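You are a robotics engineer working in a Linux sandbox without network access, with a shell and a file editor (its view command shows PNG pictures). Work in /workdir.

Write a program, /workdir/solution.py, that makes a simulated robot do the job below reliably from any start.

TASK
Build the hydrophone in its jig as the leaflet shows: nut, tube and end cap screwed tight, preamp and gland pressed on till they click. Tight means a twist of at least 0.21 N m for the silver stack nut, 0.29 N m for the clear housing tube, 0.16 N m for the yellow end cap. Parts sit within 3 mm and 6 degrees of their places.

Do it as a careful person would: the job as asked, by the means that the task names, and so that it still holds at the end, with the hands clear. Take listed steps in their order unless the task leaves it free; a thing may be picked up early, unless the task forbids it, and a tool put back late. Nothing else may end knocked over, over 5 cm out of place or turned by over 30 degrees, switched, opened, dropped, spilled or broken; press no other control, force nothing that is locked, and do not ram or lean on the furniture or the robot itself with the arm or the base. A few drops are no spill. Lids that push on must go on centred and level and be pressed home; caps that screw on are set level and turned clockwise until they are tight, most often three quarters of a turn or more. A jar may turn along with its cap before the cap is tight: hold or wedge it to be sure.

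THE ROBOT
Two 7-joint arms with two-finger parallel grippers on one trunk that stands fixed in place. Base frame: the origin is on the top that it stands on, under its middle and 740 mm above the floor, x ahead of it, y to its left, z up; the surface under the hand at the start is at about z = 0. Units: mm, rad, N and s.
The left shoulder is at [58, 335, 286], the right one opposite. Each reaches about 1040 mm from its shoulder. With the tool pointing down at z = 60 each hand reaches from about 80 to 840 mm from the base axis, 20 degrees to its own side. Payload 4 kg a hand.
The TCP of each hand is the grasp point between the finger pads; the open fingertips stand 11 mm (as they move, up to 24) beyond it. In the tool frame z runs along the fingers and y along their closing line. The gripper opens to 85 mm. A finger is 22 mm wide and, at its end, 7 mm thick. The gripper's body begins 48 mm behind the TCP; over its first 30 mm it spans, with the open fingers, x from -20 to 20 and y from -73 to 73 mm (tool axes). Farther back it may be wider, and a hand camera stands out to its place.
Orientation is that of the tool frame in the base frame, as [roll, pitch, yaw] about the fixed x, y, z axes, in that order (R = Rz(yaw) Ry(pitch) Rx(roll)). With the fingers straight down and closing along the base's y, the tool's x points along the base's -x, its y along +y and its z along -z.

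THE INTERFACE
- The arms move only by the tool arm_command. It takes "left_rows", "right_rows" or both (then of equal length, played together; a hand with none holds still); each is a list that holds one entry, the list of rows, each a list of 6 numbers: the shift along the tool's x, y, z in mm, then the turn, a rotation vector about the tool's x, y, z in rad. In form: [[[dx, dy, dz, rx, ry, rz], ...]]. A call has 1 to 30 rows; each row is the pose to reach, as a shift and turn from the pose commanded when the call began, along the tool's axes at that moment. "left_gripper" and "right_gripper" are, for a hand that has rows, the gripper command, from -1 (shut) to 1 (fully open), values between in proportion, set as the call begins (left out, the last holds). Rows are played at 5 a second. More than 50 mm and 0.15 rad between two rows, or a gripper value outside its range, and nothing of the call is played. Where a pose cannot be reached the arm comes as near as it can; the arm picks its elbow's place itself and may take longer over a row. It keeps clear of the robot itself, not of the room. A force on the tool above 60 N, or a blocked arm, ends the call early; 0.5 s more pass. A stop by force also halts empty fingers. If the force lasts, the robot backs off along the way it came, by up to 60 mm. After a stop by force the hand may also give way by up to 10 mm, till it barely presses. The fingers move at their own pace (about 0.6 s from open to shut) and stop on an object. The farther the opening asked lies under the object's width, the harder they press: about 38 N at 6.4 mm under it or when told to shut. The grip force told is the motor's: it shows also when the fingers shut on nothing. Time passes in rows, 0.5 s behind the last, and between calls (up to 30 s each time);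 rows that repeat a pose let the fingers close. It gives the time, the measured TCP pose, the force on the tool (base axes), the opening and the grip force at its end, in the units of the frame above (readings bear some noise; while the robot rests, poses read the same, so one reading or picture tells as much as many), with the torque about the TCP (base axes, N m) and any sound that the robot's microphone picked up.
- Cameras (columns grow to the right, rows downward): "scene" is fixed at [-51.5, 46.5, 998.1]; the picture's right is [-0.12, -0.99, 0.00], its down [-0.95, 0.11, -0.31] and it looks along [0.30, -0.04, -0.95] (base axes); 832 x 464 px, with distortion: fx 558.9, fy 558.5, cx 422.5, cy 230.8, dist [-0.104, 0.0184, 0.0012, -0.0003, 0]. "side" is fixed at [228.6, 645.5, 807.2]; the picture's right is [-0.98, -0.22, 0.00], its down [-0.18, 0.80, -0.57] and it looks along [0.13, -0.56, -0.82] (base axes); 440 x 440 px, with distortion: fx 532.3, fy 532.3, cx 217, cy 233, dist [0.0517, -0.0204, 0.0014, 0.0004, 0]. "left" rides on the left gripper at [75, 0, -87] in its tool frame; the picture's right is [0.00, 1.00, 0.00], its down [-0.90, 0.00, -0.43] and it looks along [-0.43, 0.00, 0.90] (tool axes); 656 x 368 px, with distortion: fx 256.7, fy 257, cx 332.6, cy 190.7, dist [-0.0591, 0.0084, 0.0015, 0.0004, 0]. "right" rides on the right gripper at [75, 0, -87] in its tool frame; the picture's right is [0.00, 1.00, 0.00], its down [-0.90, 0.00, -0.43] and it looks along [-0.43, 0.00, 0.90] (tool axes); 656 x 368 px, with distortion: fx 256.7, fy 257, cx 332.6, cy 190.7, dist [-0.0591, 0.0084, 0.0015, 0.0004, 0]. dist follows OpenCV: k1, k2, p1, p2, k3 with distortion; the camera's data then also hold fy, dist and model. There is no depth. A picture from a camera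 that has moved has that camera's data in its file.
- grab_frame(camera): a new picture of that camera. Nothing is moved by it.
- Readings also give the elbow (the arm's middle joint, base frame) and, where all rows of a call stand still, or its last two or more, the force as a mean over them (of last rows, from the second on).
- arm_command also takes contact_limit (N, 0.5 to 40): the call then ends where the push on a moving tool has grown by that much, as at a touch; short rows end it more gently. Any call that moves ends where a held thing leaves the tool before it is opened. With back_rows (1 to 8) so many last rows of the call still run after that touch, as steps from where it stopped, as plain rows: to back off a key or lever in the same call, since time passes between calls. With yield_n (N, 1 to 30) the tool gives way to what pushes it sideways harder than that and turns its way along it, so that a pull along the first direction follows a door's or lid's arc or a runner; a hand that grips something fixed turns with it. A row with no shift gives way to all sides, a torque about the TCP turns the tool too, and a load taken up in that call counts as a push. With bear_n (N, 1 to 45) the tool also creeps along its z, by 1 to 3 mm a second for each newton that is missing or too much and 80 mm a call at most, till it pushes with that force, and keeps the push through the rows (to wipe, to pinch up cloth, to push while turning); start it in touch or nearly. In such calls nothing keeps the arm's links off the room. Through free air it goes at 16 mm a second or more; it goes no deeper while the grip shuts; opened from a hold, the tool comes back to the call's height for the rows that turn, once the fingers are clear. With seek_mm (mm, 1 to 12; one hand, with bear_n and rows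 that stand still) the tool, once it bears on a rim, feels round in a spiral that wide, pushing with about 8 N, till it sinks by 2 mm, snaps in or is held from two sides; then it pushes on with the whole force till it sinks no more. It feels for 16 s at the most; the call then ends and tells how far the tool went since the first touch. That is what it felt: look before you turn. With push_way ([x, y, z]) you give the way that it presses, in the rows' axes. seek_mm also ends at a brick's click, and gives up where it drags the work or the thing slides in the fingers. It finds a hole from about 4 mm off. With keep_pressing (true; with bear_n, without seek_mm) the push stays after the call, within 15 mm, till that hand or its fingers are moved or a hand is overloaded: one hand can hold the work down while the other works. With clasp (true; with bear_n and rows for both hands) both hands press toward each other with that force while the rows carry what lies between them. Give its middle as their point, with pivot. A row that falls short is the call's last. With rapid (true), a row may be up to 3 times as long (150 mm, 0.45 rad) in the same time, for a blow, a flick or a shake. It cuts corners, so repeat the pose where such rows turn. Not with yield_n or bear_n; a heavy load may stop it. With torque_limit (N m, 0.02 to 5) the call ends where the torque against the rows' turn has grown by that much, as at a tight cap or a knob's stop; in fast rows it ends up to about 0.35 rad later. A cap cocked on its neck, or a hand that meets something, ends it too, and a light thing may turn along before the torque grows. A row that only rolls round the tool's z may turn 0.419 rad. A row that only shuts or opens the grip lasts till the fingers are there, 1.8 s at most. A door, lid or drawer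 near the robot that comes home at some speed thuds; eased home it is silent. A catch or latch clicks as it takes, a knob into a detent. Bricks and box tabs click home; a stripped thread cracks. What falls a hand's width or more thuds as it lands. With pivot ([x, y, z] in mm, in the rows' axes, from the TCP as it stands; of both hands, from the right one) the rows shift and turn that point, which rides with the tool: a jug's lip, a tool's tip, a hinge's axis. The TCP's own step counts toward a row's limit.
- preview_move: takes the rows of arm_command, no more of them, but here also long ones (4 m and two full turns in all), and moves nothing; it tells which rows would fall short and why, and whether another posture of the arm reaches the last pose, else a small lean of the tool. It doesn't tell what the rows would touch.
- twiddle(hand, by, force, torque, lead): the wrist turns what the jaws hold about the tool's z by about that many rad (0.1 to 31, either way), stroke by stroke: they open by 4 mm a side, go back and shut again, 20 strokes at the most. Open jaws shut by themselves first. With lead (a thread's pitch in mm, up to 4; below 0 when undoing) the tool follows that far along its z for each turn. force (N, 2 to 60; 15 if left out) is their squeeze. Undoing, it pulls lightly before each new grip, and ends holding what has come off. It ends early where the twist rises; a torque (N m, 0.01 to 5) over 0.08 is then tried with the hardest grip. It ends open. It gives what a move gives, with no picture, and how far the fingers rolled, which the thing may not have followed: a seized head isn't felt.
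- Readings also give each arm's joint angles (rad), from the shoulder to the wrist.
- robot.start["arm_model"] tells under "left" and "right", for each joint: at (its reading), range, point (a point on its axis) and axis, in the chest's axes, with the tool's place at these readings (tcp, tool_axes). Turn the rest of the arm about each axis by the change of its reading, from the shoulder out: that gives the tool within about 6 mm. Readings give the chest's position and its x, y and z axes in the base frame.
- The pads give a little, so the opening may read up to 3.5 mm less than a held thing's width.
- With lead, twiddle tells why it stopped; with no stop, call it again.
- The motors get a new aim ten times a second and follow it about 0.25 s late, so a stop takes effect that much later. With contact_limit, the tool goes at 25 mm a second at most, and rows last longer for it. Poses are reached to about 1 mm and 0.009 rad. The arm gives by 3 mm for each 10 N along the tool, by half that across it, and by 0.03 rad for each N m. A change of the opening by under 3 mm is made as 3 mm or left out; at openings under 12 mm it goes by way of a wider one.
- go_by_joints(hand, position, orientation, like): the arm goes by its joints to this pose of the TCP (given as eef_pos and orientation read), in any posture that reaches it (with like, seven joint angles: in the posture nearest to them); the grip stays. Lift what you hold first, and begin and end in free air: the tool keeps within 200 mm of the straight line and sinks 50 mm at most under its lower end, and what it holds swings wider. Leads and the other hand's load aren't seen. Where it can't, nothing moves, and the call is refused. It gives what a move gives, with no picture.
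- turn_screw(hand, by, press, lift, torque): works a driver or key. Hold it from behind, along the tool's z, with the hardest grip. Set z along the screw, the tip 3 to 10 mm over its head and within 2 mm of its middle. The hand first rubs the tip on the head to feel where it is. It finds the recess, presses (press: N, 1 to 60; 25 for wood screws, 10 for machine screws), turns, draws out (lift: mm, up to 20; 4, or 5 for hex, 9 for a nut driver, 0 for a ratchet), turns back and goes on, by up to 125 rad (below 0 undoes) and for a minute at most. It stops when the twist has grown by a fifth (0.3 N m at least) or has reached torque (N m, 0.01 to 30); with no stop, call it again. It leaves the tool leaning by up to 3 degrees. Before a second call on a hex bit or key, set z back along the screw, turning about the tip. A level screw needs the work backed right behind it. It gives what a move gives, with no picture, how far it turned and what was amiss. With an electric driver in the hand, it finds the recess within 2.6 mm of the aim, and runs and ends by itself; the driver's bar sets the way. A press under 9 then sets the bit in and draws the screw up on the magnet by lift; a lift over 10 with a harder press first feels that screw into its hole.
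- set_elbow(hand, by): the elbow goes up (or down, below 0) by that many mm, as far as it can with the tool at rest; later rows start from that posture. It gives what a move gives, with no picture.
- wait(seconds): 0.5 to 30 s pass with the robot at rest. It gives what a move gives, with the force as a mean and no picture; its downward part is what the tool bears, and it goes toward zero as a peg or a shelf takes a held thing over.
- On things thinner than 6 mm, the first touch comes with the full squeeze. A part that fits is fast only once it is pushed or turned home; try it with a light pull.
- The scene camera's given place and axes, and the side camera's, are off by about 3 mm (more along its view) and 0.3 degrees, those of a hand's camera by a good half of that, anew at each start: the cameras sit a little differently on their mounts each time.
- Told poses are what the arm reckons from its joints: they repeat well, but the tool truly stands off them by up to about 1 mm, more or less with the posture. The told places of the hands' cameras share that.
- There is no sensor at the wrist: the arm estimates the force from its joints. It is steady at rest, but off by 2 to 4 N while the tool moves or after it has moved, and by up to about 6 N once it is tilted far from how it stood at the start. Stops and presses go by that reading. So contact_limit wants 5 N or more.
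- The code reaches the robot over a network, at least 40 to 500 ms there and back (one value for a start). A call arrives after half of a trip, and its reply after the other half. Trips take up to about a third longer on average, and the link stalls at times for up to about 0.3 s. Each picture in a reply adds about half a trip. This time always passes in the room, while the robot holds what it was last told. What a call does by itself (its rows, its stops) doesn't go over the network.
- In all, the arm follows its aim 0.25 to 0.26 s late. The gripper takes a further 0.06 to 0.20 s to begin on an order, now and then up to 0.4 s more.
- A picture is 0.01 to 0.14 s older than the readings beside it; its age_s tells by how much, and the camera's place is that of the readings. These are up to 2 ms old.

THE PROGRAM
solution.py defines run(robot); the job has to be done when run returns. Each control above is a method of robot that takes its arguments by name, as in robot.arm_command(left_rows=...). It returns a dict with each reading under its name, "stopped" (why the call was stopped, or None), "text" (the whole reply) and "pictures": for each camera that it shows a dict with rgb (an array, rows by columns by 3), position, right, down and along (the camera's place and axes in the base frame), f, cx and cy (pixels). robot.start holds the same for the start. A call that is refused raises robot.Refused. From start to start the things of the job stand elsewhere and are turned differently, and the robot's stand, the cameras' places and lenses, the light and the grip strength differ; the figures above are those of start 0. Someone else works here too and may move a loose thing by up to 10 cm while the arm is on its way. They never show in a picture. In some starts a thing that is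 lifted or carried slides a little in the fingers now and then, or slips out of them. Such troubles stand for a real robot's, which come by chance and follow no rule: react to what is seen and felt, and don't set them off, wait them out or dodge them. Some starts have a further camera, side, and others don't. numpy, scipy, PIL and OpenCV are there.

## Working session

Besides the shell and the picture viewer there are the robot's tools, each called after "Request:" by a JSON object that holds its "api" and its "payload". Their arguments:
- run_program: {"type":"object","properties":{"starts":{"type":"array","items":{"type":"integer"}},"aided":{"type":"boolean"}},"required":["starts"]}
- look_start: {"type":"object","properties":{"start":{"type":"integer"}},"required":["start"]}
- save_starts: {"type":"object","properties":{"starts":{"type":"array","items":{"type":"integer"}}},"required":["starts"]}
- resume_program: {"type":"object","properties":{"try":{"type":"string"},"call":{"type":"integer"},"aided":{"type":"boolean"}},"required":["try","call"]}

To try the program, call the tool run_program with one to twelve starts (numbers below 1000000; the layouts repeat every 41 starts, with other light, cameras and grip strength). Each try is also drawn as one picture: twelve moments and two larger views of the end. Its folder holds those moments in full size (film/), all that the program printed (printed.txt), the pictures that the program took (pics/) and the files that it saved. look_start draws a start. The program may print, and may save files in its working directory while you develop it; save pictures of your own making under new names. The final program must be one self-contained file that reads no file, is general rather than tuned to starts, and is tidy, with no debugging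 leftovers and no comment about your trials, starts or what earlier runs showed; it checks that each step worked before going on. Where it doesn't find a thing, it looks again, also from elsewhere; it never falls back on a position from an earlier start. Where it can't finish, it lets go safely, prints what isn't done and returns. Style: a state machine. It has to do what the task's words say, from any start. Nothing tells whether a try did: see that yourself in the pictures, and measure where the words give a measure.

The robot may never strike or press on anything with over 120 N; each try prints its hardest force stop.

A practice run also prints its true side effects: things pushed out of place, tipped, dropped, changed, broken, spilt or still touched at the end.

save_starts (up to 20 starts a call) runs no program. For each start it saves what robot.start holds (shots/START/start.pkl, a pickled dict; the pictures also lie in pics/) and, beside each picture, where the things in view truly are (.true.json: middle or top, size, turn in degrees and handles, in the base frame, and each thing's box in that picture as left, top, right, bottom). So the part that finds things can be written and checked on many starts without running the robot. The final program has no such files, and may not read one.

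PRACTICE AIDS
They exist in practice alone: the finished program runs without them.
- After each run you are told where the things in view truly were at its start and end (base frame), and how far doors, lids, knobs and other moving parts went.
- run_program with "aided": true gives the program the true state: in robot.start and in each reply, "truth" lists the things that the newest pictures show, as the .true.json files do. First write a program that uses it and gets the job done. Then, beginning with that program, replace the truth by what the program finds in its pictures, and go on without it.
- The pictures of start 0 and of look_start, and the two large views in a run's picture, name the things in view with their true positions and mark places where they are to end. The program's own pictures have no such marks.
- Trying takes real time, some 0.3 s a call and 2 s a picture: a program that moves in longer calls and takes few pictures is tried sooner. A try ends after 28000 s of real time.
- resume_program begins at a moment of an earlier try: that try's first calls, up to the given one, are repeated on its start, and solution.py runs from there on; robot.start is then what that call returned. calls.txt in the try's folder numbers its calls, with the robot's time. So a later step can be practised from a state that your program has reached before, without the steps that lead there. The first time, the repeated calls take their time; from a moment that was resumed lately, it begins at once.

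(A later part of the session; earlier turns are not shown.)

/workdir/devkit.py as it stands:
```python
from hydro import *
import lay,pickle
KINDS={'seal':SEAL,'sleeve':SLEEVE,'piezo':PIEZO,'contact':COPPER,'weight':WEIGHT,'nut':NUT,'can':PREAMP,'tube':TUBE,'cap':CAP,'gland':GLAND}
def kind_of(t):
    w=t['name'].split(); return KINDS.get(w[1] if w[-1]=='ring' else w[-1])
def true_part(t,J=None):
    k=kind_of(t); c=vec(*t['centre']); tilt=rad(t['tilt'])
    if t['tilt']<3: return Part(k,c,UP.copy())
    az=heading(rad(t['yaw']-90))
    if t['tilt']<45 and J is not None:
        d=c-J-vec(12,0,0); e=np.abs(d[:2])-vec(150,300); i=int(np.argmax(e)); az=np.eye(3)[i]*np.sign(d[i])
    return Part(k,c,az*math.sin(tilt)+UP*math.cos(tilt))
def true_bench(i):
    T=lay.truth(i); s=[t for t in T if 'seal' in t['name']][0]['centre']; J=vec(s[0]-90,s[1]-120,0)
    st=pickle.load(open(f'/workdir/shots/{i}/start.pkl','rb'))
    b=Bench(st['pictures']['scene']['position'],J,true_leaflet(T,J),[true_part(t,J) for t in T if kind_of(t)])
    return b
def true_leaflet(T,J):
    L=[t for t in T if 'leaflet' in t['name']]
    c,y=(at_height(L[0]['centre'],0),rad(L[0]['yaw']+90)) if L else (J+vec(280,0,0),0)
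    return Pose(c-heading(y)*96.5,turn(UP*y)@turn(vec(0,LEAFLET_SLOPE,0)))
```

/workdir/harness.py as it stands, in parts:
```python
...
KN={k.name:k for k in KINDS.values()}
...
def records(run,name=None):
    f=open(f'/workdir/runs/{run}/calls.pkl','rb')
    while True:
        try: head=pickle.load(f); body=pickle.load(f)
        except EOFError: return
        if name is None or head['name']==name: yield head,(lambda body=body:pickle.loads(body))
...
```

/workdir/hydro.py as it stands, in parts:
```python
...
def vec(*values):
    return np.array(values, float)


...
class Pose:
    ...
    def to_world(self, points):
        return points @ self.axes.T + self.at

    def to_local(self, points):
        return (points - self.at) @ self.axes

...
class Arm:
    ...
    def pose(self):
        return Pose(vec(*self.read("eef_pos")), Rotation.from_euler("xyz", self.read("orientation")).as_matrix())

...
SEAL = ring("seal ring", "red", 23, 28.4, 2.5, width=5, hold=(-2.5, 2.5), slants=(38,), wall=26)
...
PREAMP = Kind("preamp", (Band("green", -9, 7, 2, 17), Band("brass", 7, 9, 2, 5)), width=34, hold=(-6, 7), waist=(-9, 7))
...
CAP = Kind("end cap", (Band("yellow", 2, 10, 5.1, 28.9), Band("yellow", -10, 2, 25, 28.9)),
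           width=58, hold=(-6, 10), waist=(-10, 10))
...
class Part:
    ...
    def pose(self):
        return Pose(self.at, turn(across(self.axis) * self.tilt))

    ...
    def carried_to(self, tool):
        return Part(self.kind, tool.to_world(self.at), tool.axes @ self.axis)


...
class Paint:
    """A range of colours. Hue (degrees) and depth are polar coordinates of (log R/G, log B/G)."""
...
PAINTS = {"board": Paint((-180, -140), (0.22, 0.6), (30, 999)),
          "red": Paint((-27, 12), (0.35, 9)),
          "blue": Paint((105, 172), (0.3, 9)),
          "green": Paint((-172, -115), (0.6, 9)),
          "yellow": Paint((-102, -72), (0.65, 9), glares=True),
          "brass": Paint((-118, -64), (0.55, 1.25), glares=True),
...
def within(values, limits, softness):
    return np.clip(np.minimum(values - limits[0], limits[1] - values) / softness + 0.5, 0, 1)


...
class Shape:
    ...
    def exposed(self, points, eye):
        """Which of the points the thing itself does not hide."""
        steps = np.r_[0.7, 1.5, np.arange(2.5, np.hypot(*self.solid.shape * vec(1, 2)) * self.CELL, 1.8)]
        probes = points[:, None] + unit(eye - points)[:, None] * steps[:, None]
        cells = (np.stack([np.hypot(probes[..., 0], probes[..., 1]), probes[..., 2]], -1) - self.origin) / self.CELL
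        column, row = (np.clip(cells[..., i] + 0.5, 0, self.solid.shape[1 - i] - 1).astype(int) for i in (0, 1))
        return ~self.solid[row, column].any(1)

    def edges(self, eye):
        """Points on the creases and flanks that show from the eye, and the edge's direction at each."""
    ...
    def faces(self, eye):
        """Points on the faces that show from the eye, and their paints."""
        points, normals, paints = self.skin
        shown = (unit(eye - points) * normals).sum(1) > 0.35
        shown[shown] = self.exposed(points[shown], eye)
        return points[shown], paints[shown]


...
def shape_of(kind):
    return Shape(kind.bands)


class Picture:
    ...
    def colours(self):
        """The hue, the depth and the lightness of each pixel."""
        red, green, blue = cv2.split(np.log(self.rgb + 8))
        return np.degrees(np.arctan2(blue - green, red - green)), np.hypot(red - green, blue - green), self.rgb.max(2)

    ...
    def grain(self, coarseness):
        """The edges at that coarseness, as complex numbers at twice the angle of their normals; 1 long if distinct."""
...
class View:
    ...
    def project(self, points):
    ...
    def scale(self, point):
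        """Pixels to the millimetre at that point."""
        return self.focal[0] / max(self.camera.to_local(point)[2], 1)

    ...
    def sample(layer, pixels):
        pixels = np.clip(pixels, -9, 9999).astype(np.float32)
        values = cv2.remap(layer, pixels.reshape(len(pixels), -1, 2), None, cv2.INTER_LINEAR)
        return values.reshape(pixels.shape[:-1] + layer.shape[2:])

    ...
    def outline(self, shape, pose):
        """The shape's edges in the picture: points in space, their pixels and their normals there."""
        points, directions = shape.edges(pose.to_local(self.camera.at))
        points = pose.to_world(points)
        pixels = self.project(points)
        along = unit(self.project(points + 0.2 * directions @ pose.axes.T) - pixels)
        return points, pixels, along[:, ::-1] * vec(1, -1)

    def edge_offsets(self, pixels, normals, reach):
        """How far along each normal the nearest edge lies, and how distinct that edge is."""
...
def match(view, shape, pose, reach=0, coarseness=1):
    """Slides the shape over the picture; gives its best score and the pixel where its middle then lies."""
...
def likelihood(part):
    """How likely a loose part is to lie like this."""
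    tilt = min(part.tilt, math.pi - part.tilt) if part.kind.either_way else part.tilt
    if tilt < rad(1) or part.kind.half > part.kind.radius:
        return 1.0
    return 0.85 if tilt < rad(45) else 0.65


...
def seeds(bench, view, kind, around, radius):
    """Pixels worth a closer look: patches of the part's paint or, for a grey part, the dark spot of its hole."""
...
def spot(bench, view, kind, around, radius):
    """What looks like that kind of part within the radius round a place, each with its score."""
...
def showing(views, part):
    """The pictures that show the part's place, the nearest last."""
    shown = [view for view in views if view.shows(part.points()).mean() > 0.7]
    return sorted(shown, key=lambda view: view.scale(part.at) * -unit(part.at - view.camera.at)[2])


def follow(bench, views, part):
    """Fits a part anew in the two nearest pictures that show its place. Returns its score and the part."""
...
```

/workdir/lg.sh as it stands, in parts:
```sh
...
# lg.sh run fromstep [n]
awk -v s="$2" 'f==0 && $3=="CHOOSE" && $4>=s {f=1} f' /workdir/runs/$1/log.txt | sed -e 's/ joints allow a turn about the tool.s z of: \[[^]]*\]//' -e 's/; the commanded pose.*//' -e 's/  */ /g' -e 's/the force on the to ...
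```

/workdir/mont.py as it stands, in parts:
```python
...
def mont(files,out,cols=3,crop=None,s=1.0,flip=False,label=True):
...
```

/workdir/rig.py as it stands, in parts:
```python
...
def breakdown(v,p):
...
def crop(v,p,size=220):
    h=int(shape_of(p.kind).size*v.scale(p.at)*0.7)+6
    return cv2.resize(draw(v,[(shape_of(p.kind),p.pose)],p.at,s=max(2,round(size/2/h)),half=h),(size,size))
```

View /workdir/v/a.png

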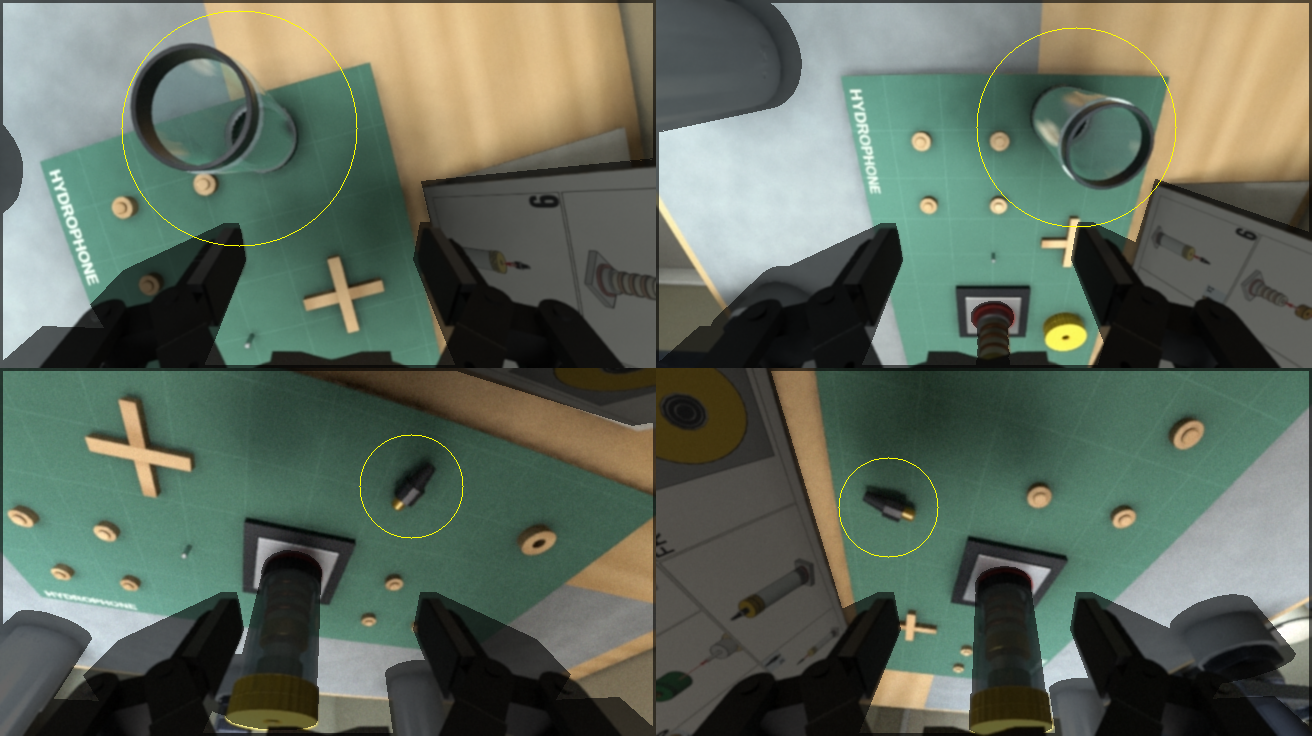

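```bash
cd /workdir; export OMP_NUM_THREADS=1; cat > t/dbg.py <<'E'
from harness import *; from rig import *
for spec in os.environ['W'].split():
    run,n=spec.split(':'); run=run if '_' in run else os.environ.get('R','027')+'_start'+run
    for head,load in records(run,'take_stock'):
        if head['n']!=int(n) or load() is None: continue
        b,views,around,radius,K=load()
        T=[true_part(t,b.jig) for t in head['truth'] if kind_of(t) is K]; print(spec,K.name,'truth',[(q.at,q.axis.round(1)) for q in T],'known',[(p.at.round(),p.axis.round(1)) for p in b.loose if p.kind is K])
        for v in views:
            print('  seeds',[s[:2].round() for s in seeds(b,v,K,around,radius)])
            for s,p in spot(b,v,K,around,radius): print('   spot',p.at.round(),p.axis.round(2),f'{s:.2f}',breakdown(v,p),'| follow %.2f'%follow(b,views,p)[0])
E
W="51:529 47:468 49:111 50:521" python - < t/dbg.py | cut -c1-200
```

```text
51:529 cable gland truth [(array([ 469., -109.,   19.]), array([-1. ,  0.3,  0. ]))] known [(array([ 465., -120.,   19.]), array([ 1. , -0.3, -0. ]))]
  seeds [array([ 476., -109.]), array([ 460., -227.]), array([510., -45.]), array([ 456., -107.])]
   spot [ 468. -111.   18.] [ 0.97 -0.21  0.07] 0.20 edge 0.38 clear 1.00 black 0.87 (h-7 d0.04 l28) brass 0.43 (h-75 d0.49 l96) | follow 0.14
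  seeds [array([ 470., -117.])]
47:468 housing tube truth [(array([466., -99.,  65.]), array([0., 0., 1.]))] known [(array([ 465., -100.,   65.]), array([-0.,  0.,  1.]))]
  seeds [array([ 462., -101.])]
   spot [466. -99.  65.] [0. 0. 1.] 0.24 edge 0.51 clear 0.76 clear 1.00 (h-168 d0.12 l99) black 0.42 (h-154 d0.04 l69) | follow 0.18
  seeds [array([ 474., -103.])]
   spot [ 466. -100.   65.] [0. 0. 1.] 0.17 edge 0.49 clear 1.00 clear 0.99 (h-162 d0.18 l91) black 0.31 (h89 d0.09 l74) | follow 0.19
49:111 piezo ring truth [(array([310.,  80.,  21.]), array([0., 0., 1.])), (array([310., 150.,  21.]), array([0., 0., 1.])), (array([235.,  80.,  21.]), array([0., 0., 1.])), (array([235., 150.,  21.]
  seeds [array([309., 151.]), array([309.,  79.]), array([235., 151.]), array([235.,  81.])]
   spot [310. 150.  21.] [0. 0. 1.] 0.71 edge 0.74 clear 1.00 cream 0.98 (h-77 d0.12 l215) | follow 0.67
   spot [310.  80.  21.] [0. 0. 1.] 0.42 edge 0.70 clear 1.00 cream 0.61 (h-72 d0.07 l250) | follow 0.54
   spot [235. 150.  21.] [0. 0. 1.] 0.51 edge 0.74 clear 1.00 cream 0.70 (h-61 d0.04 l250) | follow 0.52
   spot [235.  80.  21.] [0. 0. 1.] 0.50 edge 0.72 clear 0.97 cream 0.70 (h-49 d0.03 l251) | follow 0.50
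  seeds [array([309., 151.]), array([309.,  81.]), array([235., 151.]), array([235.,  79.]), array([373., 213.])]
   spot [310. 150.  21.] [0. 0. 1.] 0.63 edge 0.69 clear 1.00 cream 0.92 (h-78 d0.11 l219) | follow 0.67
   spot [310.  80.  21.] [0. 0. 1.] 0.63 edge 0.70 clear 1.00 cream 0.92 (h-80 d0.11 l214) | follow 0.54
   spot [235. 150.  21.] [0. 0. 1.] 0.53 edge 0.73 clear 1.00 cream 0.73 (h-65 d0.05 l235) | follow 0.52
   spot [235.  80.  21.] [0. 0. 1.] 0.51 edge 0.73 clear 0.97 cream 0.70 (h-54 d0.04 l236) | follow 0.50
   spot [370. 218.  10.] [0.24 0.24 0.94] 0.11 edge 0.23 clear 1.00 cream 0.57 (h-92 d0.09 l111) | follow 0.02
50:521 housing tube truth [(array([366., 273.,  65.]), array([0., 0., 1.]))] known [(array([367., 274.,  65.]), array([0., 0., 1.]))]
  seeds [array([294., 329.]), array([370., 275.])]
   spot [367. 273.  65.] [0. 0. 1.] 0.16 edge 0.55 clear 1.00 clear 0.99 (h-168 d0.15 l121) black 0.25 (h133 d0.06 l77) | follow 0.15
  seeds [array([438., 225.]), array([364., 281.])]
   spot [367. 273.  65.] [0. 0. 1.] 0.17 edge 0.58 clear 1.00 clear 1.00 (h-155 d0.10 l129) black 0.27 (h-142 d0.13 l78) | follow 0.16
```

```bash
cd /workdir; export OMP_NUM_THREADS=1; cat > t/zoom.py <<'E'
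from harness import *; from rig import *
ims=[]
for spec in os.environ['W'].split():
    run,n=spec.split(':'); run=run if '_' in run else os.environ.get('R','027')+'_start'+run
    for head,load in records(run,'take_stock'):
        if head['n']!=int(n) or load() is None: continue
        b,views,around,radius,K=load()
        p=min([p for p in b.loose if p.kind is K],key=lambda p:np.linalg.norm(p.at-around))
        t=min([true_part(t,b.jig) for t in head['truth'] if kind_of(t) is K],key=lambda q:np.linalg.norm(q.at-p.at))
        s,q=follow(b,views,replace(p,at=t.at)); print(spec,t.at,round(math.degrees(t.tilt)),'->',q.at.round(1),q.axis.round(2),f'{s:.2f}')
        for v in views: print('    ',breakdown(v,q)); ims.append(crop(v,q,260))
mont(ims,'v/a.png',6)
E
W="51:529 51:507 47:755 46:268 46:197 45:184" python - < t/zoom.py | cut -c1-200
```

```text
51:529 [ 469. -109.   19.] 90 -> [ 468.4 -110.1   18.6] [ 0.96 -0.27  0.03] 0.20
     edge 0.36 clear 1.00 brass 0.48 (h-76 d0.53 l106) black 0.87 (h3 d0.04 l28)
     edge 0.31 clear 1.00 brass 0.53 (h-79 d0.63 l97) black 0.84 (h-112 d0.07 l30)
51:507 [421. -67.  19.] 90 -> [420.6 -68.2  19.2] [-0.3  -0.95  0.01] 0.30
     edge 0.42 clear 1.00 brass 0.79 (h-76 d0.62 l145) black 0.84 (h82 d0.08 l47)
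     edge 0.43 clear 1.00 brass 0.57 (h-77 d0.55 l145) black 0.85 (h21 d0.05 l46)
47:755 [463. -74.  18.] 90 -> [462.6 -73.9  18.7] [0.5  0.87 0.01] 0.29
     edge 0.48 clear 1.00 brass 0.72 (h-91 d0.88 l41) black 0.67 (h-86 d0.06 l33)
     edge 0.43 clear 1.00 brass 0.78 (h-79 d0.87 l116) black 0.82 (h127 d0.04 l38)
46:268 [ 368. -137.   27.] 90 -> [ 362.1 -142.5   19.6] [0. 0. 1.] 0.01
     edge 0.11 clear 1.00 copper 0.19 (h-140 d0.36 l74)
     edge 0.01 clear 1.00 copper 0.13 (h-158 d0.38 l101)
46:197 [ 285. -145.   20.] 0 -> [ 284.4 -144.3   19.6] [0. 0. 1.] 0.70
     edge 0.75 clear 1.00 copper 1.00 (h-44 d0.74 l209)
     edge 0.68 clear 1.00 copper 1.00 (h-45 d0.72 l219)
45:184 [366. 177.  20.] 28 -> [365. 178.  21.] [ 0.39 -0.21  0.9 ] 0.55
     edge 0.66 clear 1.00 cream 0.92 (h-72 d0.11 l245)
     edge 0.71 clear 1.00 cream 1.00 (h-75 d0.14 l178)
```

View /workdir/v/a.png

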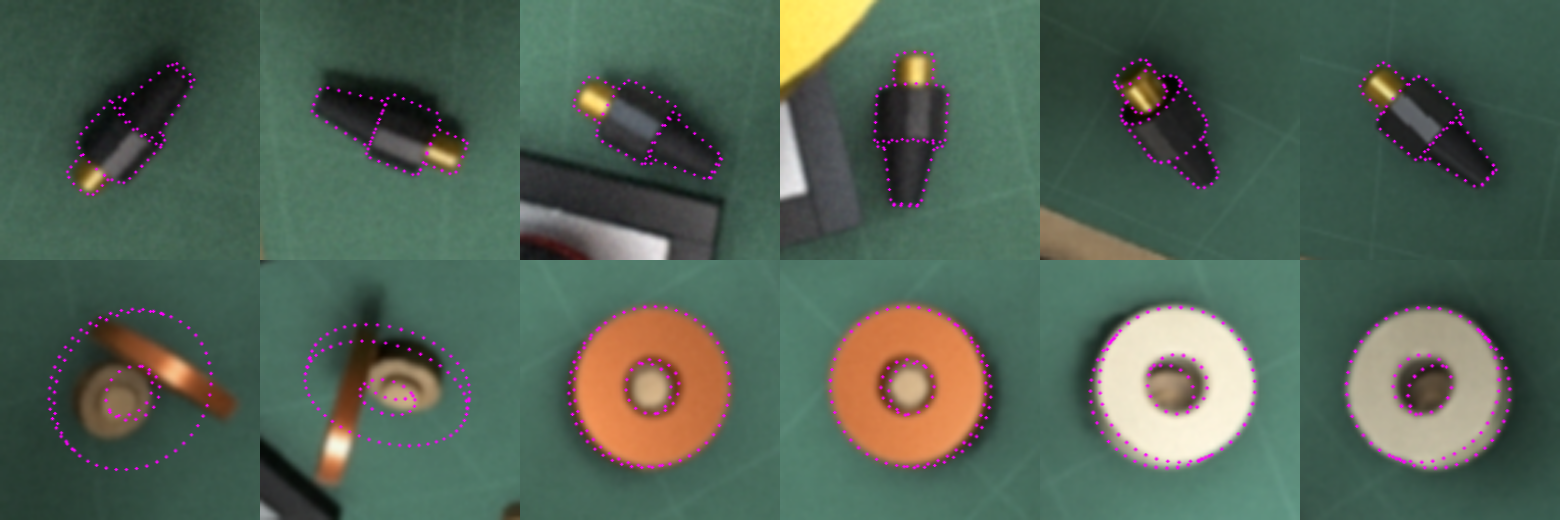

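```bash
cd /workdir; export OMP_NUM_THREADS=1; cat > t/cands.py <<'E'
from harness import *; from rig import *
import glob
A=int(os.environ['A']); out=open(f'/tmp/cands{A}.pkl','wb'); t0=time.time()
for run in [r[5:] for r in sorted(glob.glob('runs/027*'))][A::2]:
    ever=[(kind_of(t),vec(*t['centre'])) for head,_ in records(run) for t in head['truth'] if kind_of(t)]
    count=Counter()
    for head,load in records(run,'take_stock'):
        count[head['done']]+=1
        if count[head['done']]>(4 if head['done'] in(10,12,14) else 1): continue
        a=load()
        if a is None: continue
        b,views=a[:2]; C=[]
        for K in KINDS.values():
            if K in(SEAL,CAP,PREAMP) and head['n']%3: continue
            for s,p in spot(b,views[-1],K,b.jig,math.inf):
                if len(views)>1:
                    if len(showing(views,p))<2: continue
                    s,p=follow(b,views,p)
                d=min([np.linalg.norm(c-p.at) for k,c in ever if k is K],default=999)
                C.append((p,d))
        pickle.dump((run,head['n'],b,views,C),out)
print(time.time()-t0)
E
(A=0 python - < t/cands.py > /tmp/a0.txt 2>&1 &); A=1 timeout 560 python - < t/cands.py; cat /tmp/a0.txt; ls -la /tmp/cands*
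```

```text
385.4338450431824
302.3074309825897
-rw-r--r-- 1 agent agent 42083699 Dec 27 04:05 /tmp/cands0.pkl
-rw-r--r-- 1 agent agent 54890048 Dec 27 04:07 /tmp/cands1.pkl
```

```bash
cd /workdir; export OMP_NUM_THREADS=1; cat > t/feat.py <<'E'
from harness import *; from rig import *
F=[]
for A in (0,1):
    f=open(f'/tmp/cands{A}.pkl','rb')
    while True:
        try: run,n,b,views,C=pickle.load(f)
        except EOFError: break
        for p,d in C:
            sh=shape_of(p.kind); per=[]
            for v in views:
                eye=p.pose.to_local(v.camera.at); loc,_=sh.edges(eye); pts,px,nr=v.outline(sh,p.pose)
                sil=np.array([sh.exposed(q[None],2*q-eye)[0] for q in loc])
                H_,W_=v.clear.shape; E={}
                for c in (1,2):
                    g=v.picture.grain(c); E[c]=np.array([(g[np.clip(px[:,1].round().astype(int)+j,0,H_-1),np.clip(px[:,0].round().astype(int)+i,0,W_-1)]*(nr@[1,-1j])**2).real for i in(-1,0,1) for j in(-1,0,1)])
                fp,paints=sh.faces(eye); q=v.project(p.pose.to_world(fp)); lay=v.picture.colours()
                per.append(dict(E=E,sil=sil,clear=v.sample(v.clear,px),paints=paints,fclear=v.sample(v.clear,q),hdl=[v.sample(x,q) for x in lay],glare=v.sample(v.picture.glare.astype(np.float32),q),
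                    off=v.edge_offsets(px,nr,2),scale=v.scale(p.at),old=match(v,sh,p.pose)[0]))
            F.append(dict(run=run,n=n,kind=p.kind.name,d=d,at=p.at-b.jig,tilt=math.degrees(p.tilt),like=likelihood(p),per=per))
pickle.dump(F,open('/tmp/feat.pkl','wb')); print(len(F))
E
python - < t/feat.py; cat > t/sc2.py <<'E'
from harness import *
F=pickle.load(open('/tmp/feat.pkl','rb'))
def paintval(P,name,s,m):
    p=P[name]; h,d,l=(x[m] for x in s['hdl']); return np.maximum(within(h,p.hue,10)*within(d,p.depth,.12)*within(l,p.light,30),s['glare'][m]*.6*p.glares)
def score(s,inner=1,reach=0,P=PAINTS,c=(1,),pw=1):
    w=np.where(s['sil'],1,inner); E=np.mean([s['E'][k] for k in c],0)
    e=(E*w*s['clear']).sum(1).clip(0)/max((w*s['clear']).sum(),.75*w.sum()); e=e.max() if reach else e[4]
    for name in set(s['paints']):
        m=s['paints']==name; e*=(((paintval(P,name,s,m)*s['fclear'][m]).sum()+.5)/(max(s['fclear'][m].sum(),.75*m.sum())+1))**(pw*math.sqrt(m.mean()))
    return e
def report(f,kinds=None,nv=(2,1)):
    for K in kinds or KN:
        line=K[:13].ljust(13)
        for k in nv:
            S=[(np.mean([f(s) for s in x['per']])*x['like'],x['d']) for x in F if x['kind']==K and len(x['per'])==k and np.mean([s['clear'].mean() for s in x['per']])>.7]
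            t=np.array([s for s,d in S if d<4] or [0]); p=np.sort([s for s,d in S if d>14]+[0]*4)[::-1]
            line+=f' | {k}v n{len(t):3d} '+' '.join(f'{q:.2f}' for q in np.percentile(t,[0,5,25,50]))+f'  ph{len(p)-4:3d} '+' '.join(f'{q:.2f}' for q in p[:4])
        print(line)
E
(cat t/sc2.py; echo "report(score)") | python -
```

```text
Traceback (most recent call last):
  File "<stdin>", line 17, in <module>
  File "/workdir/hydro.py", line 1111, in sample
    values = cv2.remap(layer, pixels.reshape(len(pixels), -1, 2), None, cv2.INTER_LINEAR)
                              ~~~~~~~~~~~~~~^^^^^^^^^^^^^^^^^^^^
ValueError: cannot reshape array of size 0 into shape (0,newaxis,2)
Traceback (most recent call last):
  File "<stdin>", line 2, in <module>
FileNotFoundError: [Errno 2] No such file or directory: '/tmp/feat.pkl'
```

```bash
cd /workdir; export OMP_NUM_THREADS=1; sed -i 's/fp,paints=sh.faces(eye); q=/fp,paints=sh.faces(eye); fp,paints=(fp,paints) if len(fp) else (np.zeros((1,3)),np.array([p.kind.bands[0].paint])); q=/' t/feat.py; python - < t/feat.py; (cat t/sc2.py; echo "report(score)") | python -
```

```text
1257
seal ring     | 2v n  1 0.00 0.00 0.00 0.00  ph  0 0.00 0.00 0.00 0.00 | 1v n  3 0.54 0.54 0.55 0.56  ph  0 0.00 0.00 0.00 0.00
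sleeve        | 2v n 12 0.54 0.57 0.61 0.64  ph  2 0.11 0.10 0.00 0.00 | 1v n 11 0.24 0.26 0.33 0.37  ph  1 0.14 0.00 0.00 0.00
piezo ring    | 2v n102 0.08 0.42 0.49 0.57  ph 23 0.20 0.18 0.18 0.12 | 1v n 38 0.40 0.43 0.51 0.61  ph 33 0.47 0.36 0.36 0.34
contact ring  | 2v n 62 0.13 0.35 0.43 0.62  ph 51 0.23 0.21 0.21 0.21 | 1v n 27 0.49 0.55 0.69 0.72  ph 28 0.36 0.35 0.35 0.33
tail weight   | 2v n 16 0.53 0.55 0.67 0.70  ph 91 0.18 0.17 0.17 0.16 | 1v n 10 0.62 0.63 0.65 0.69  ph 70 0.25 0.25 0.25 0.24
stack nut     | 2v n 33 0.40 0.43 0.50 0.56  ph317 0.33 0.33 0.30 0.29 | 1v n  4 0.61 0.61 0.61 0.63  ph100 0.39 0.36 0.35 0.34
preamp        | 2v n 10 0.40 0.41 0.56 0.57  ph  0 0.00 0.00 0.00 0.00 | 1v n  2 0.36 0.36 0.38 0.40  ph  0 0.00 0.00 0.00 0.00
housing tube  | 2v n 24 0.15 0.20 0.29 0.36  ph  1 0.09 0.00 0.00 0.00 | 1v n 15 0.20 0.23 0.27 0.36  ph 20 0.29 0.22 0.22 0.21
end cap       | 2v n  7 0.27 0.38 0.67 0.71  ph  0 0.00 0.00 0.00 0.00 | 1v n  6 0.64 0.64 0.66 0.69  ph  3 0.24 0.15 0.12 0.00
cable gland   | 2v n 23 0.12 0.17 0.29 0.34  ph 40 0.17 0.15 0.13 0.12 | 1v n  5 0.13 0.13 0.16 0.23  ph 24 0.26 0.23 0.22 0.21
```

```bash
cd /workdir; export OMP_NUM_THREADS=1; (cat t/sc2.py; cat <<'E'
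KS=['piezo ring','contact ring','stack nut','housing tube','cable gland']
for kw in (dict(inner=.3),dict(reach=1),dict(c=(1,2)),dict(inner=.3,reach=1,c=(1,2))):
    print(kw); report(lambda s:score(s,**kw),KS)
for K,name in (('housing tube','black'),('housing tube','clear'),('cable gland','black'),('cable gland','brass'),('stack nut','silver')):
    for tag,sel in (('true',lambda x:x['d']<4),('phantom',lambda x:x['d']>14)):
        V=np.array([[np.median(c[s['paints']==name]) for c in s['hdl']] for x in F if x['kind']==K and sel(x) for s in x['per'] if (s['paints']==name).any() and s['fclear'].mean()>.7])
        print(K,name,tag,len(V),'h',np.percentile(V[:,0],[5,50,95]).round(),'d',np.percentile(V[:,1],[5,50,95]).round(2),'l',np.percentile(V[:,2],[5,25,50,75,95]).round())
E
) | python -
```

```text
{'inner': 0.3}
piezo ring    | 2v n102 0.10 0.41 0.49 0.58  ph 23 0.20 0.18 0.18 0.13 | 1v n 38 0.40 0.42 0.51 0.59  ph 33 0.47 0.37 0.35 0.33
contact ring  | 2v n 62 0.13 0.32 0.43 0.61  ph 51 0.23 0.21 0.21 0.20 | 1v n 27 0.50 0.55 0.70 0.72  ph 28 0.36 0.35 0.34 0.32
stack nut     | 2v n 33 0.34 0.38 0.45 0.51  ph317 0.37 0.35 0.34 0.32 | 1v n  4 0.54 0.54 0.56 0.61  ph100 0.46 0.42 0.40 0.38
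housing tube  | 2v n 24 0.13 0.19 0.28 0.38  ph  1 0.07 0.00 0.00 0.00 | 1v n 15 0.20 0.23 0.32 0.39  ph 20 0.35 0.30 0.24 0.24
cable gland   | 2v n 23 0.15 0.17 0.33 0.38  ph 40 0.17 0.14 0.14 0.14 | 1v n  5 0.17 0.18 0.21 0.30  ph 24 0.29 0.25 0.24 0.24
{'reach': 1}
piezo ring    | 2v n102 0.09 0.42 0.49 0.57  ph 23 0.23 0.22 0.18 0.12 | 1v n 38 0.40 0.43 0.51 0.61  ph 33 0.54 0.36 0.36 0.34
contact ring  | 2v n 62 0.14 0.35 0.43 0.63  ph 51 0.24 0.23 0.23 0.22 | 1v n 27 0.49 0.55 0.69 0.72  ph 28 0.36 0.35 0.35 0.34
stack nut     | 2v n 33 0.40 0.43 0.50 0.56  ph317 0.34 0.33 0.31 0.30 | 1v n  4 0.61 0.61 0.61 0.63  ph100 0.39 0.36 0.35 0.34
housing tube  | 2v n 24 0.20 0.21 0.31 0.36  ph  1 0.10 0.00 0.00 0.00 | 1v n 15 0.20 0.23 0.27 0.36  ph 20 0.31 0.25 0.22 0.22
cable gland   | 2v n 23 0.13 0.18 0.29 0.34  ph 40 0.18 0.16 0.14 0.13 | 1v n  5 0.13 0.13 0.16 0.23  ph 24 0.30 0.26 0.23 0.23
{'c': (1, 2)}
piezo ring    | 2v n102 0.07 0.43 0.49 0.58  ph 23 0.21 0.19 0.19 0.12 | 1v n 38 0.42 0.44 0.52 0.65  ph 33 0.48 0.35 0.34 0.32
contact ring  | 2v n 62 0.12 0.34 0.43 0.62  ph 51 0.22 0.22 0.21 0.21 | 1v n 27 0.49 0.55 0.70 0.73  ph 28 0.38 0.38 0.37 0.36
stack nut     | 2v n 33 0.42 0.45 0.49 0.56  ph317 0.35 0.33 0.31 0.31 | 1v n  4 0.58 0.59 0.61 0.65  ph100 0.40 0.38 0.36 0.35
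housing tube  | 2v n 24 0.16 0.19 0.29 0.36  ph  1 0.10 0.00 0.00 0.00 | 1v n 15 0.19 0.22 0.27 0.34  ph 20 0.29 0.23 0.19 0.19
cable gland   | 2v n 23 0.12 0.17 0.27 0.32  ph 40 0.18 0.15 0.14 0.12 | 1v n  5 0.12 0.13 0.16 0.22  ph 24 0.26 0.24 0.21 0.20
{'inner': 0.3, 'reach': 1, 'c': (1, 2)}
piezo ring    | 2v n102 0.09 0.42 0.49 0.59  ph 23 0.25 0.24 0.19 0.13 | 1v n 38 0.44 0.46 0.53 0.64  ph 33 0.56 0.37 0.36 0.34
contact ring  | 2v n 62 0.12 0.33 0.43 0.61  ph 51 0.22 0.22 0.22 0.22 | 1v n 27 0.51 0.55 0.71 0.73  ph 28 0.38 0.38 0.36 0.36
stack nut     | 2v n 33 0.38 0.40 0.46 0.52  ph317 0.38 0.37 0.36 0.35 | 1v n  4 0.52 0.53 0.55 0.62  ph100 0.47 0.44 0.40 0.38
housing tube  | 2v n 24 0.18 0.19 0.28 0.38  ph  1 0.09 0.00 0.00 0.00 | 1v n 15 0.19 0.24 0.32 0.35  ph 20 0.36 0.34 0.29 0.24
cable gland   | 2v n 23 0.16 0.17 0.31 0.36  ph 40 0.19 0.16 0.16 0.16 | 1v n  5 0.16 0.17 0.21 0.29  ph 24 0.31 0.29 0.28 0.26
housing tube black true 61 h [-155.    0.  140.] d [0.04 0.07 0.2 ] l [27. 37. 45. 60. 73.]
housing tube black phantom 23 h [-109.  -73.  137.] d [0.04 0.09 0.18] l [ 39.  56.  59.  63. 114.]
housing tube clear true 61 h [-168.  -90.  169.] d [0.08 0.11 0.17] l [ 92. 110. 122. 140. 168.]
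housing tube clear phantom 23 h [-162.  -72.  124.] d [0.03 0.1  0.18] l [ 53.  60.  64.  76. 117.]
cable gland black true 51 h [-151.  -76.  119.] d [0.04 0.08 0.2 ] l [19. 28. 33. 41. 50.]
cable gland black phantom 106 h [-158.  -62.  158.] d [0.04 0.09 0.34] l [ 27.  35.  44.  59. 160.]
cable gland brass true 50 h [-93. -77. -74.] d [0.44 0.65 0.85] l [ 71.  83. 100. 119. 141.]
cable gland brass phantom 41 h [-169.  -55.  166.] d [0.   0.08 0.41] l [  0.  36.  69. 162. 242.]
stack nut silver true 68 h [-148.    2.  164.] d [0.01 0.04 0.07] l [112. 157. 194. 240. 259.]
stack nut silver phantom 730 h [-163.  -79.  165.] d [0.03 0.09 0.61] l [ 31.  76. 132. 209. 254.]
```

```bash
cd /workdir; export OMP_NUM_THREADS=1; (cat t/sc2.py; cat <<'E'
def sc(s,P,ren={},ex=.5,doubt=1):
    e=(s['E'][1]*s['clear']).sum(1).clip(0)[4]/max(s['clear'].sum(),.75*len(s['clear']))
    for name in set(s['paints']):
        m=s['paints']==name; e*=(((paintval(P,ren.get(name,name),s,m)*s['fclear'][m]).sum()+doubt/2)/(max(s['fclear'][m].sum(),.75*m.sum())+doubt))**(m.mean()**ex)
    return e
P=dict(PAINTS); P['rim']=Paint(depth=(-1,.3),light=(-99,92)); P['clear']=Paint(depth=(-1,.3),light=(78,999))
report(lambda s:sc(s,P,{'black':'rim'}),['housing tube'])
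P['clear']=Paint(depth=(-1,.3),light=(68,999)); P['rim']=Paint(depth=(-1,.3),light=(-99,100))
report(lambda s:sc(s,P,{'black':'rim'}),['housing tube'])
for dep in (.55,.4,.3):
  for ex,doubt in((.5,1),(.25,.3)):
    P['plug']=Paint((-118,-60),(dep,1.3)); P['black']=Paint(depth=(-1,.33),light=(-99,75)); print(dep,ex,end=' '); report(lambda s:sc(s,P,{'brass':'plug'},ex,doubt),['cable gland'])
for d,l in((.17,25),(.13,70),(.13,95),(.1,80)):
    P['silver']=Paint(depth=(-1,d),light=(l,999),glares=True); print(d,l,end=' '); report(lambda s:sc(s,P),['stack nut'])
for x in F:
    s=np.mean([sc(s,PAINTS) for s in x['per']])*x['like']
    if x['d']>14 and s>.3: print(x['run'][9:],x['kind'][:7],len(x['per']),x['at'].round(),round(x['tilt']),f'{s:.2f}',end=' | ')
E
) | python - | cut -c1-1800
```

```text
housing tube  | 2v n 24 0.16 0.22 0.34 0.42  ph  1 0.10 0.00 0.00 0.00 | 1v n 15 0.22 0.22 0.28 0.39  ph 20 0.16 0.16 0.12 0.12
housing tube  | 2v n 24 0.16 0.25 0.36 0.44  ph  1 0.10 0.00 0.00 0.00 | 1v n 15 0.24 0.25 0.31 0.42  ph 20 0.20 0.17 0.16 0.15
0.55 0.5 cable gland   | 2v n 23 0.09 0.16 0.30 0.35  ph 40 0.18 0.14 0.13 0.12 | 1v n  5 0.12 0.13 0.17 0.22  ph 24 0.27 0.24 0.23 0.21
0.55 0.25 cable gland   | 2v n 23 0.08 0.11 0.27 0.31  ph 40 0.16 0.14 0.13 0.13 | 1v n  5 0.09 0.10 0.13 0.18  ph 24 0.27 0.24 0.23 0.21
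0.4 0.5 cable gland   | 2v n 23 0.10 0.20 0.32 0.38  ph 40 0.18 0.14 0.13 0.12 | 1v n  5 0.24 0.25 0.29 0.30  ph 24 0.27 0.24 0.23 0.21
0.4 0.25 cable gland   | 2v n 23 0.09 0.18 0.33 0.37  ph 40 0.16 0.14 0.13 0.13 | 1v n  5 0.24 0.25 0.29 0.30  ph 24 0.27 0.24 0.23 0.21
0.3 0.5 cable gland   | 2v n 23 0.10 0.21 0.35 0.39  ph 40 0.18 0.14 0.13 0.12 | 1v n  5 0.25 0.26 0.29 0.30  ph 24 0.27 0.24 0.23 0.21
0.3 0.25 cable gland   | 2v n 23 0.09 0.20 0.35 0.38  ph 40 0.16 0.14 0.13 0.13 | 1v n  5 0.25 0.26 0.30 0.30  ph 24 0.27 0.24 0.23 0.21
0.17 25 stack nut     | 2v n 33 0.40 0.43 0.50 0.56  ph317 0.33 0.33 0.30 0.29 | 1v n  4 0.61 0.61 0.61 0.63  ph100 0.39 0.36 0.35 0.34
0.13 70 stack nut     | 2v n 33 0.39 0.43 0.48 0.54  ph317 0.32 0.29 0.29 0.28 | 1v n  4 0.61 0.61 0.61 0.63  ph100 0.37 0.34 0.32 0.31
0.13 95 stack nut     | 2v n 33 0.35 0.39 0.48 0.54  ph317 0.32 0.29 0.29 0.28 | 1v n  4 0.61 0.61 0.61 0.63  ph100 0.37 0.34 0.32 0.31
0.1 80 stack nut     | 2v n 33 0.34 0.41 0.46 0.53  ph317 0.28 0.27 0.26 0.25 | 1v n  4 0.52 0.53 0.55 0.59  ph100 0.31 0.29 0.29 0.29
42 stack n 1 [143. 219.  16.] 0 0.34 | 50 stack n 1 [ 63. 265.  21.] 21 0.35 | 50 stack n 2 [-66. 170.  26.] 15 0.33 | 50 piezo r 1 [-396.   96.   10.] 31 0.47 | 50 contact 1 [-399.  122.    9.] 32 0.30 | 43 contact 1 [-68. 170.  19.] 0 0.36 | 43 contact 1 [  8. 170.  20.] 0 0.30 | 43 piezo r 1 [ 194. -639.   10.] 22 0.36 | 43 piezo r 1 [ 230. -640.   10.] 23 0.36 | 43 piezo r 1 [ 133. -640.   10.] 23 0.32 | 43 piezo r 1 [ -18. -640.   10.] 21 0.34 | 45 contact 1 [-68. 172.  19.] 0 0.35 | 45 contact 1 [-69. 242.  19.] 0 0.35 | 45 contact 1 [  7. 172.  20.] 0 0.33 | 47 stack n 1 [-73. 240.  29.] 20 0.34 | 47 stack n 1 [-68. 168.  24.] 0 0.33 | 47 stack n 1 [ 10. 241.  16.] 0 0.36 | 49 stack n 2 [-66. 174.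  27.] 18 0.33 | 51 stack n 1 [  2. 170.  29.] 25 0.39 | 
```

```bash
cd /workdir; export OMP_NUM_THREADS=1; for r in runs/026* runs/027*; do awk -v r=${r:5} '$3=="PICK"||$3=="FIT"||$3=="STAGE"{st=$3; k=$4} /TROUBLE/ && /left the tool|not in the hand|did not get/ {printf "%s %s step%s %s: %s\n", r,$1,k,st,substr($0,index($0,"TROUBLE")+8,70)}' $r/log.txt; done | head -30
cat > t/slide.py <<'E'
from harness import *; import glob
n=0
for run in [r[5:] for r in sorted(glob.glob('runs/'+os.environ.get('R','027')+'*'))]:
    for head,load in records(run,'find_held'):
        v,tool,held=load(); p=held.carried_to(tool); T=[t for t in head['truth'] if kind_of(t) is p.kind]
        if not T: continue
        t=min(T,key=lambda t:np.linalg.norm(t['centre']-p.at)); e=(t['centre']-p.at)@tool.axes; n+=1
        a=t['tilt']-math.degrees(p.tilt); a=min(abs(a),abs(180-t['tilt']-math.degrees(p.tilt))) if p.kind.either_way else a
        if np.linalg.norm(e)>2.6 or abs(a)>6: print(run[9:],head['n'],p.kind.name,e.round(1),round(a))
print(n)
E
python - < t/slide.py
```

```text
026_start42 [67 step0 FIT: the seal ring is not in the hand as it was taken
026_start44 [68 step0 FIT: the seal ring is not in the hand as it was taken
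027_start45 [121 step2 PICK: stopped in row 6 (left hand): the held thing left the tool; the comman
027_start45 [301 step7 PICK: stopped in row 5 (right hand): the held thing left the tool; the comma
027_start46 [61 step0 PICK: stopped in row 6 (left hand): the held thing left the tool; the comman
027_start46 [189 step3 PICK: stopped in row 6 (right hand): the held thing left the tool; the comma
027_start46 [259 step5 PICK: the fingers did not get the contact ring
027_start47 [548 step12 FIT: the housing tube is not in the hand as it was taken
027_start47 [705 step14 FIT: the cable gland is not in the hand as it was taken
027_start47 [767 step14 FIT: the cable gland is not in the hand as it was taken
027_start47 [796 step14 FIT: the cable gland is not in the hand as it was taken
027_start48 [457 step12 FIT: the housing tube is not in the hand as it was taken
027_start50 [457 step12 STAGE: stopped in row 5 (left hand): the held thing left the tool; the comman
43 349 stack nut [ 2.3 -0.4  0.4] 29
45 195 piezo ring [-1.   0.4 -0.1] 28
46 82 seal ring [ 0.1 -0.9  3.6] 12
47 392 preamp [-0.2 -0.1 -3.2] 0
47 679 cable gland [-0.8 -0.6  1.4] 22
47 741 cable gland [-2.1 -1.  -0.6] 21
47 767 cable gland [2.3 0.5 2.3] 1
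50 64 seal ring [-2.2 -1.4  0.1] 2
160
```

```bash
cd /workdir; f(){ awk -v a=$2 -v b=$3 '{n=substr($1,2)+0} n>=a && n<=b' runs/027_start$1/log.txt | sed -e 's/ joints allow a turn about the tool.s z of: \[[^]]*\]//' -e 's/; the commanded pose.*//' -e 's/  */ /g' -e 's/the force on the tool changed by as much as was asked/touch/' | cut -c1-190; echo; }; f 43 340 352; f 47 672 682; f 47 700 706; f 45 184 196; cat > lgn.sh <<'E'
#!/bin/sh
# lgn.sh run from to [width]
awk -v a=$2 -v b=$3 '{n=substr($1,2)+0} n>=a && n<=b' /workdir/runs/$1/log.txt | sed -e 's/ joints allow a turn about the tool.s z of: \[[^]]*\]//' -e 's/; the commanded pose.*//' -e 's/  */ /g' -e 's/the force on the tool changed by as much as was asked/touch/' | cut -c1-${4:-190}
E
chmod +x lgn.sh
```

```text
[340 575] FIT 10 l cpu 60
[343 579] find_held change [-0.7 -0. -0. ] 28.5deg true [355.0, 11.0, 143.0] tilt 1 err [-1.3 0.6 -0.3] sc 0.32
[343 579] TROUBLE the stack nut has swung in the fingers
[343 579] RECOVER 10 l cpu 61
[345 581] STAGE 10 l cpu 61
[348 589] set_elbow {'by': 62.16351769195023} p [464.6, -1.4, 109.2] F [0.3, 0.2, 1.0] Mz 0.02 w 28.1 q7 1.534 | 
[349 589] find_held change [ 0.1 -0.1 0.9] 0.7deg true [465.0, -12.0, 93.0] tilt 29 err [-0.2 1.6 -1.4] sc 0.31
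[352 596] arm_command {} p [464.2, -0.1, 35.0] F [1.0, 1.2, 3.6] Mz -0.02 w 28.1 q7 1.658 | left stopped in row 8 (left hand): touch

[674 1548] find_held change [-0.6 0.3 0.3] 20.3deg true [356.0, 10.0, 177.0] tilt 1 err [-0.7 -0.4 0.1] sc 0.31
[674 1548] TROUBLE the cable gland has swung in the fingers
[674 1548] RECOVER 14 r cpu 126
[676 1551] STAGE 14 r cpu 126
[679 1557] find_held change [ 0.6 -0.3 -0.9] 15.9deg true [465.0, -69.0, 94.0] tilt 112 err [-0.9 -1.9 1.6] sc 0.27
[682 1565] arm_command {} p [464.1, -72.6, 35.3] F [-0.8, 0.8, 3.4] Mz -0.12 w 18.5 q7 -1.957 | right stopped in row 7 (right hand): touch

[702 1606] FIT 14 l cpu 129
[705 1611] find_held None
[705 1611] TROUBLE the cable gland is not in the hand as it was taken
[705 1611] RECOVER 14 l cpu 129

[184 352] take_stock piezo 0.71; piezo 0.52; piezo ring [364.8 178.1 20.9] ax [0. 0. 1.] true [366.0, 177.0, 20.0] tilt 28 err [-1.2 1.1 0.9] 0.51
[184 352] PICK 4 l cpu 50
[188 356] find_again shift [ 1.6 -1. -0. ] true [366.0, 177.0, 20.0] tilt 28 err [0.4 0. 0.9] sc 0.53
[192 366] FIT 4 l cpu 50
[195 369] find_held change [-1.6 -0.4 -0.4] 27.5deg true [353.0, 11.0, 138.0] tilt 28 err [-0.1 1. 0.3] sc 0.51
[195 369] TROUBLE the piezo ring has swung in the fingers
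[195 369] RECOVER 4 l cpu 50
```

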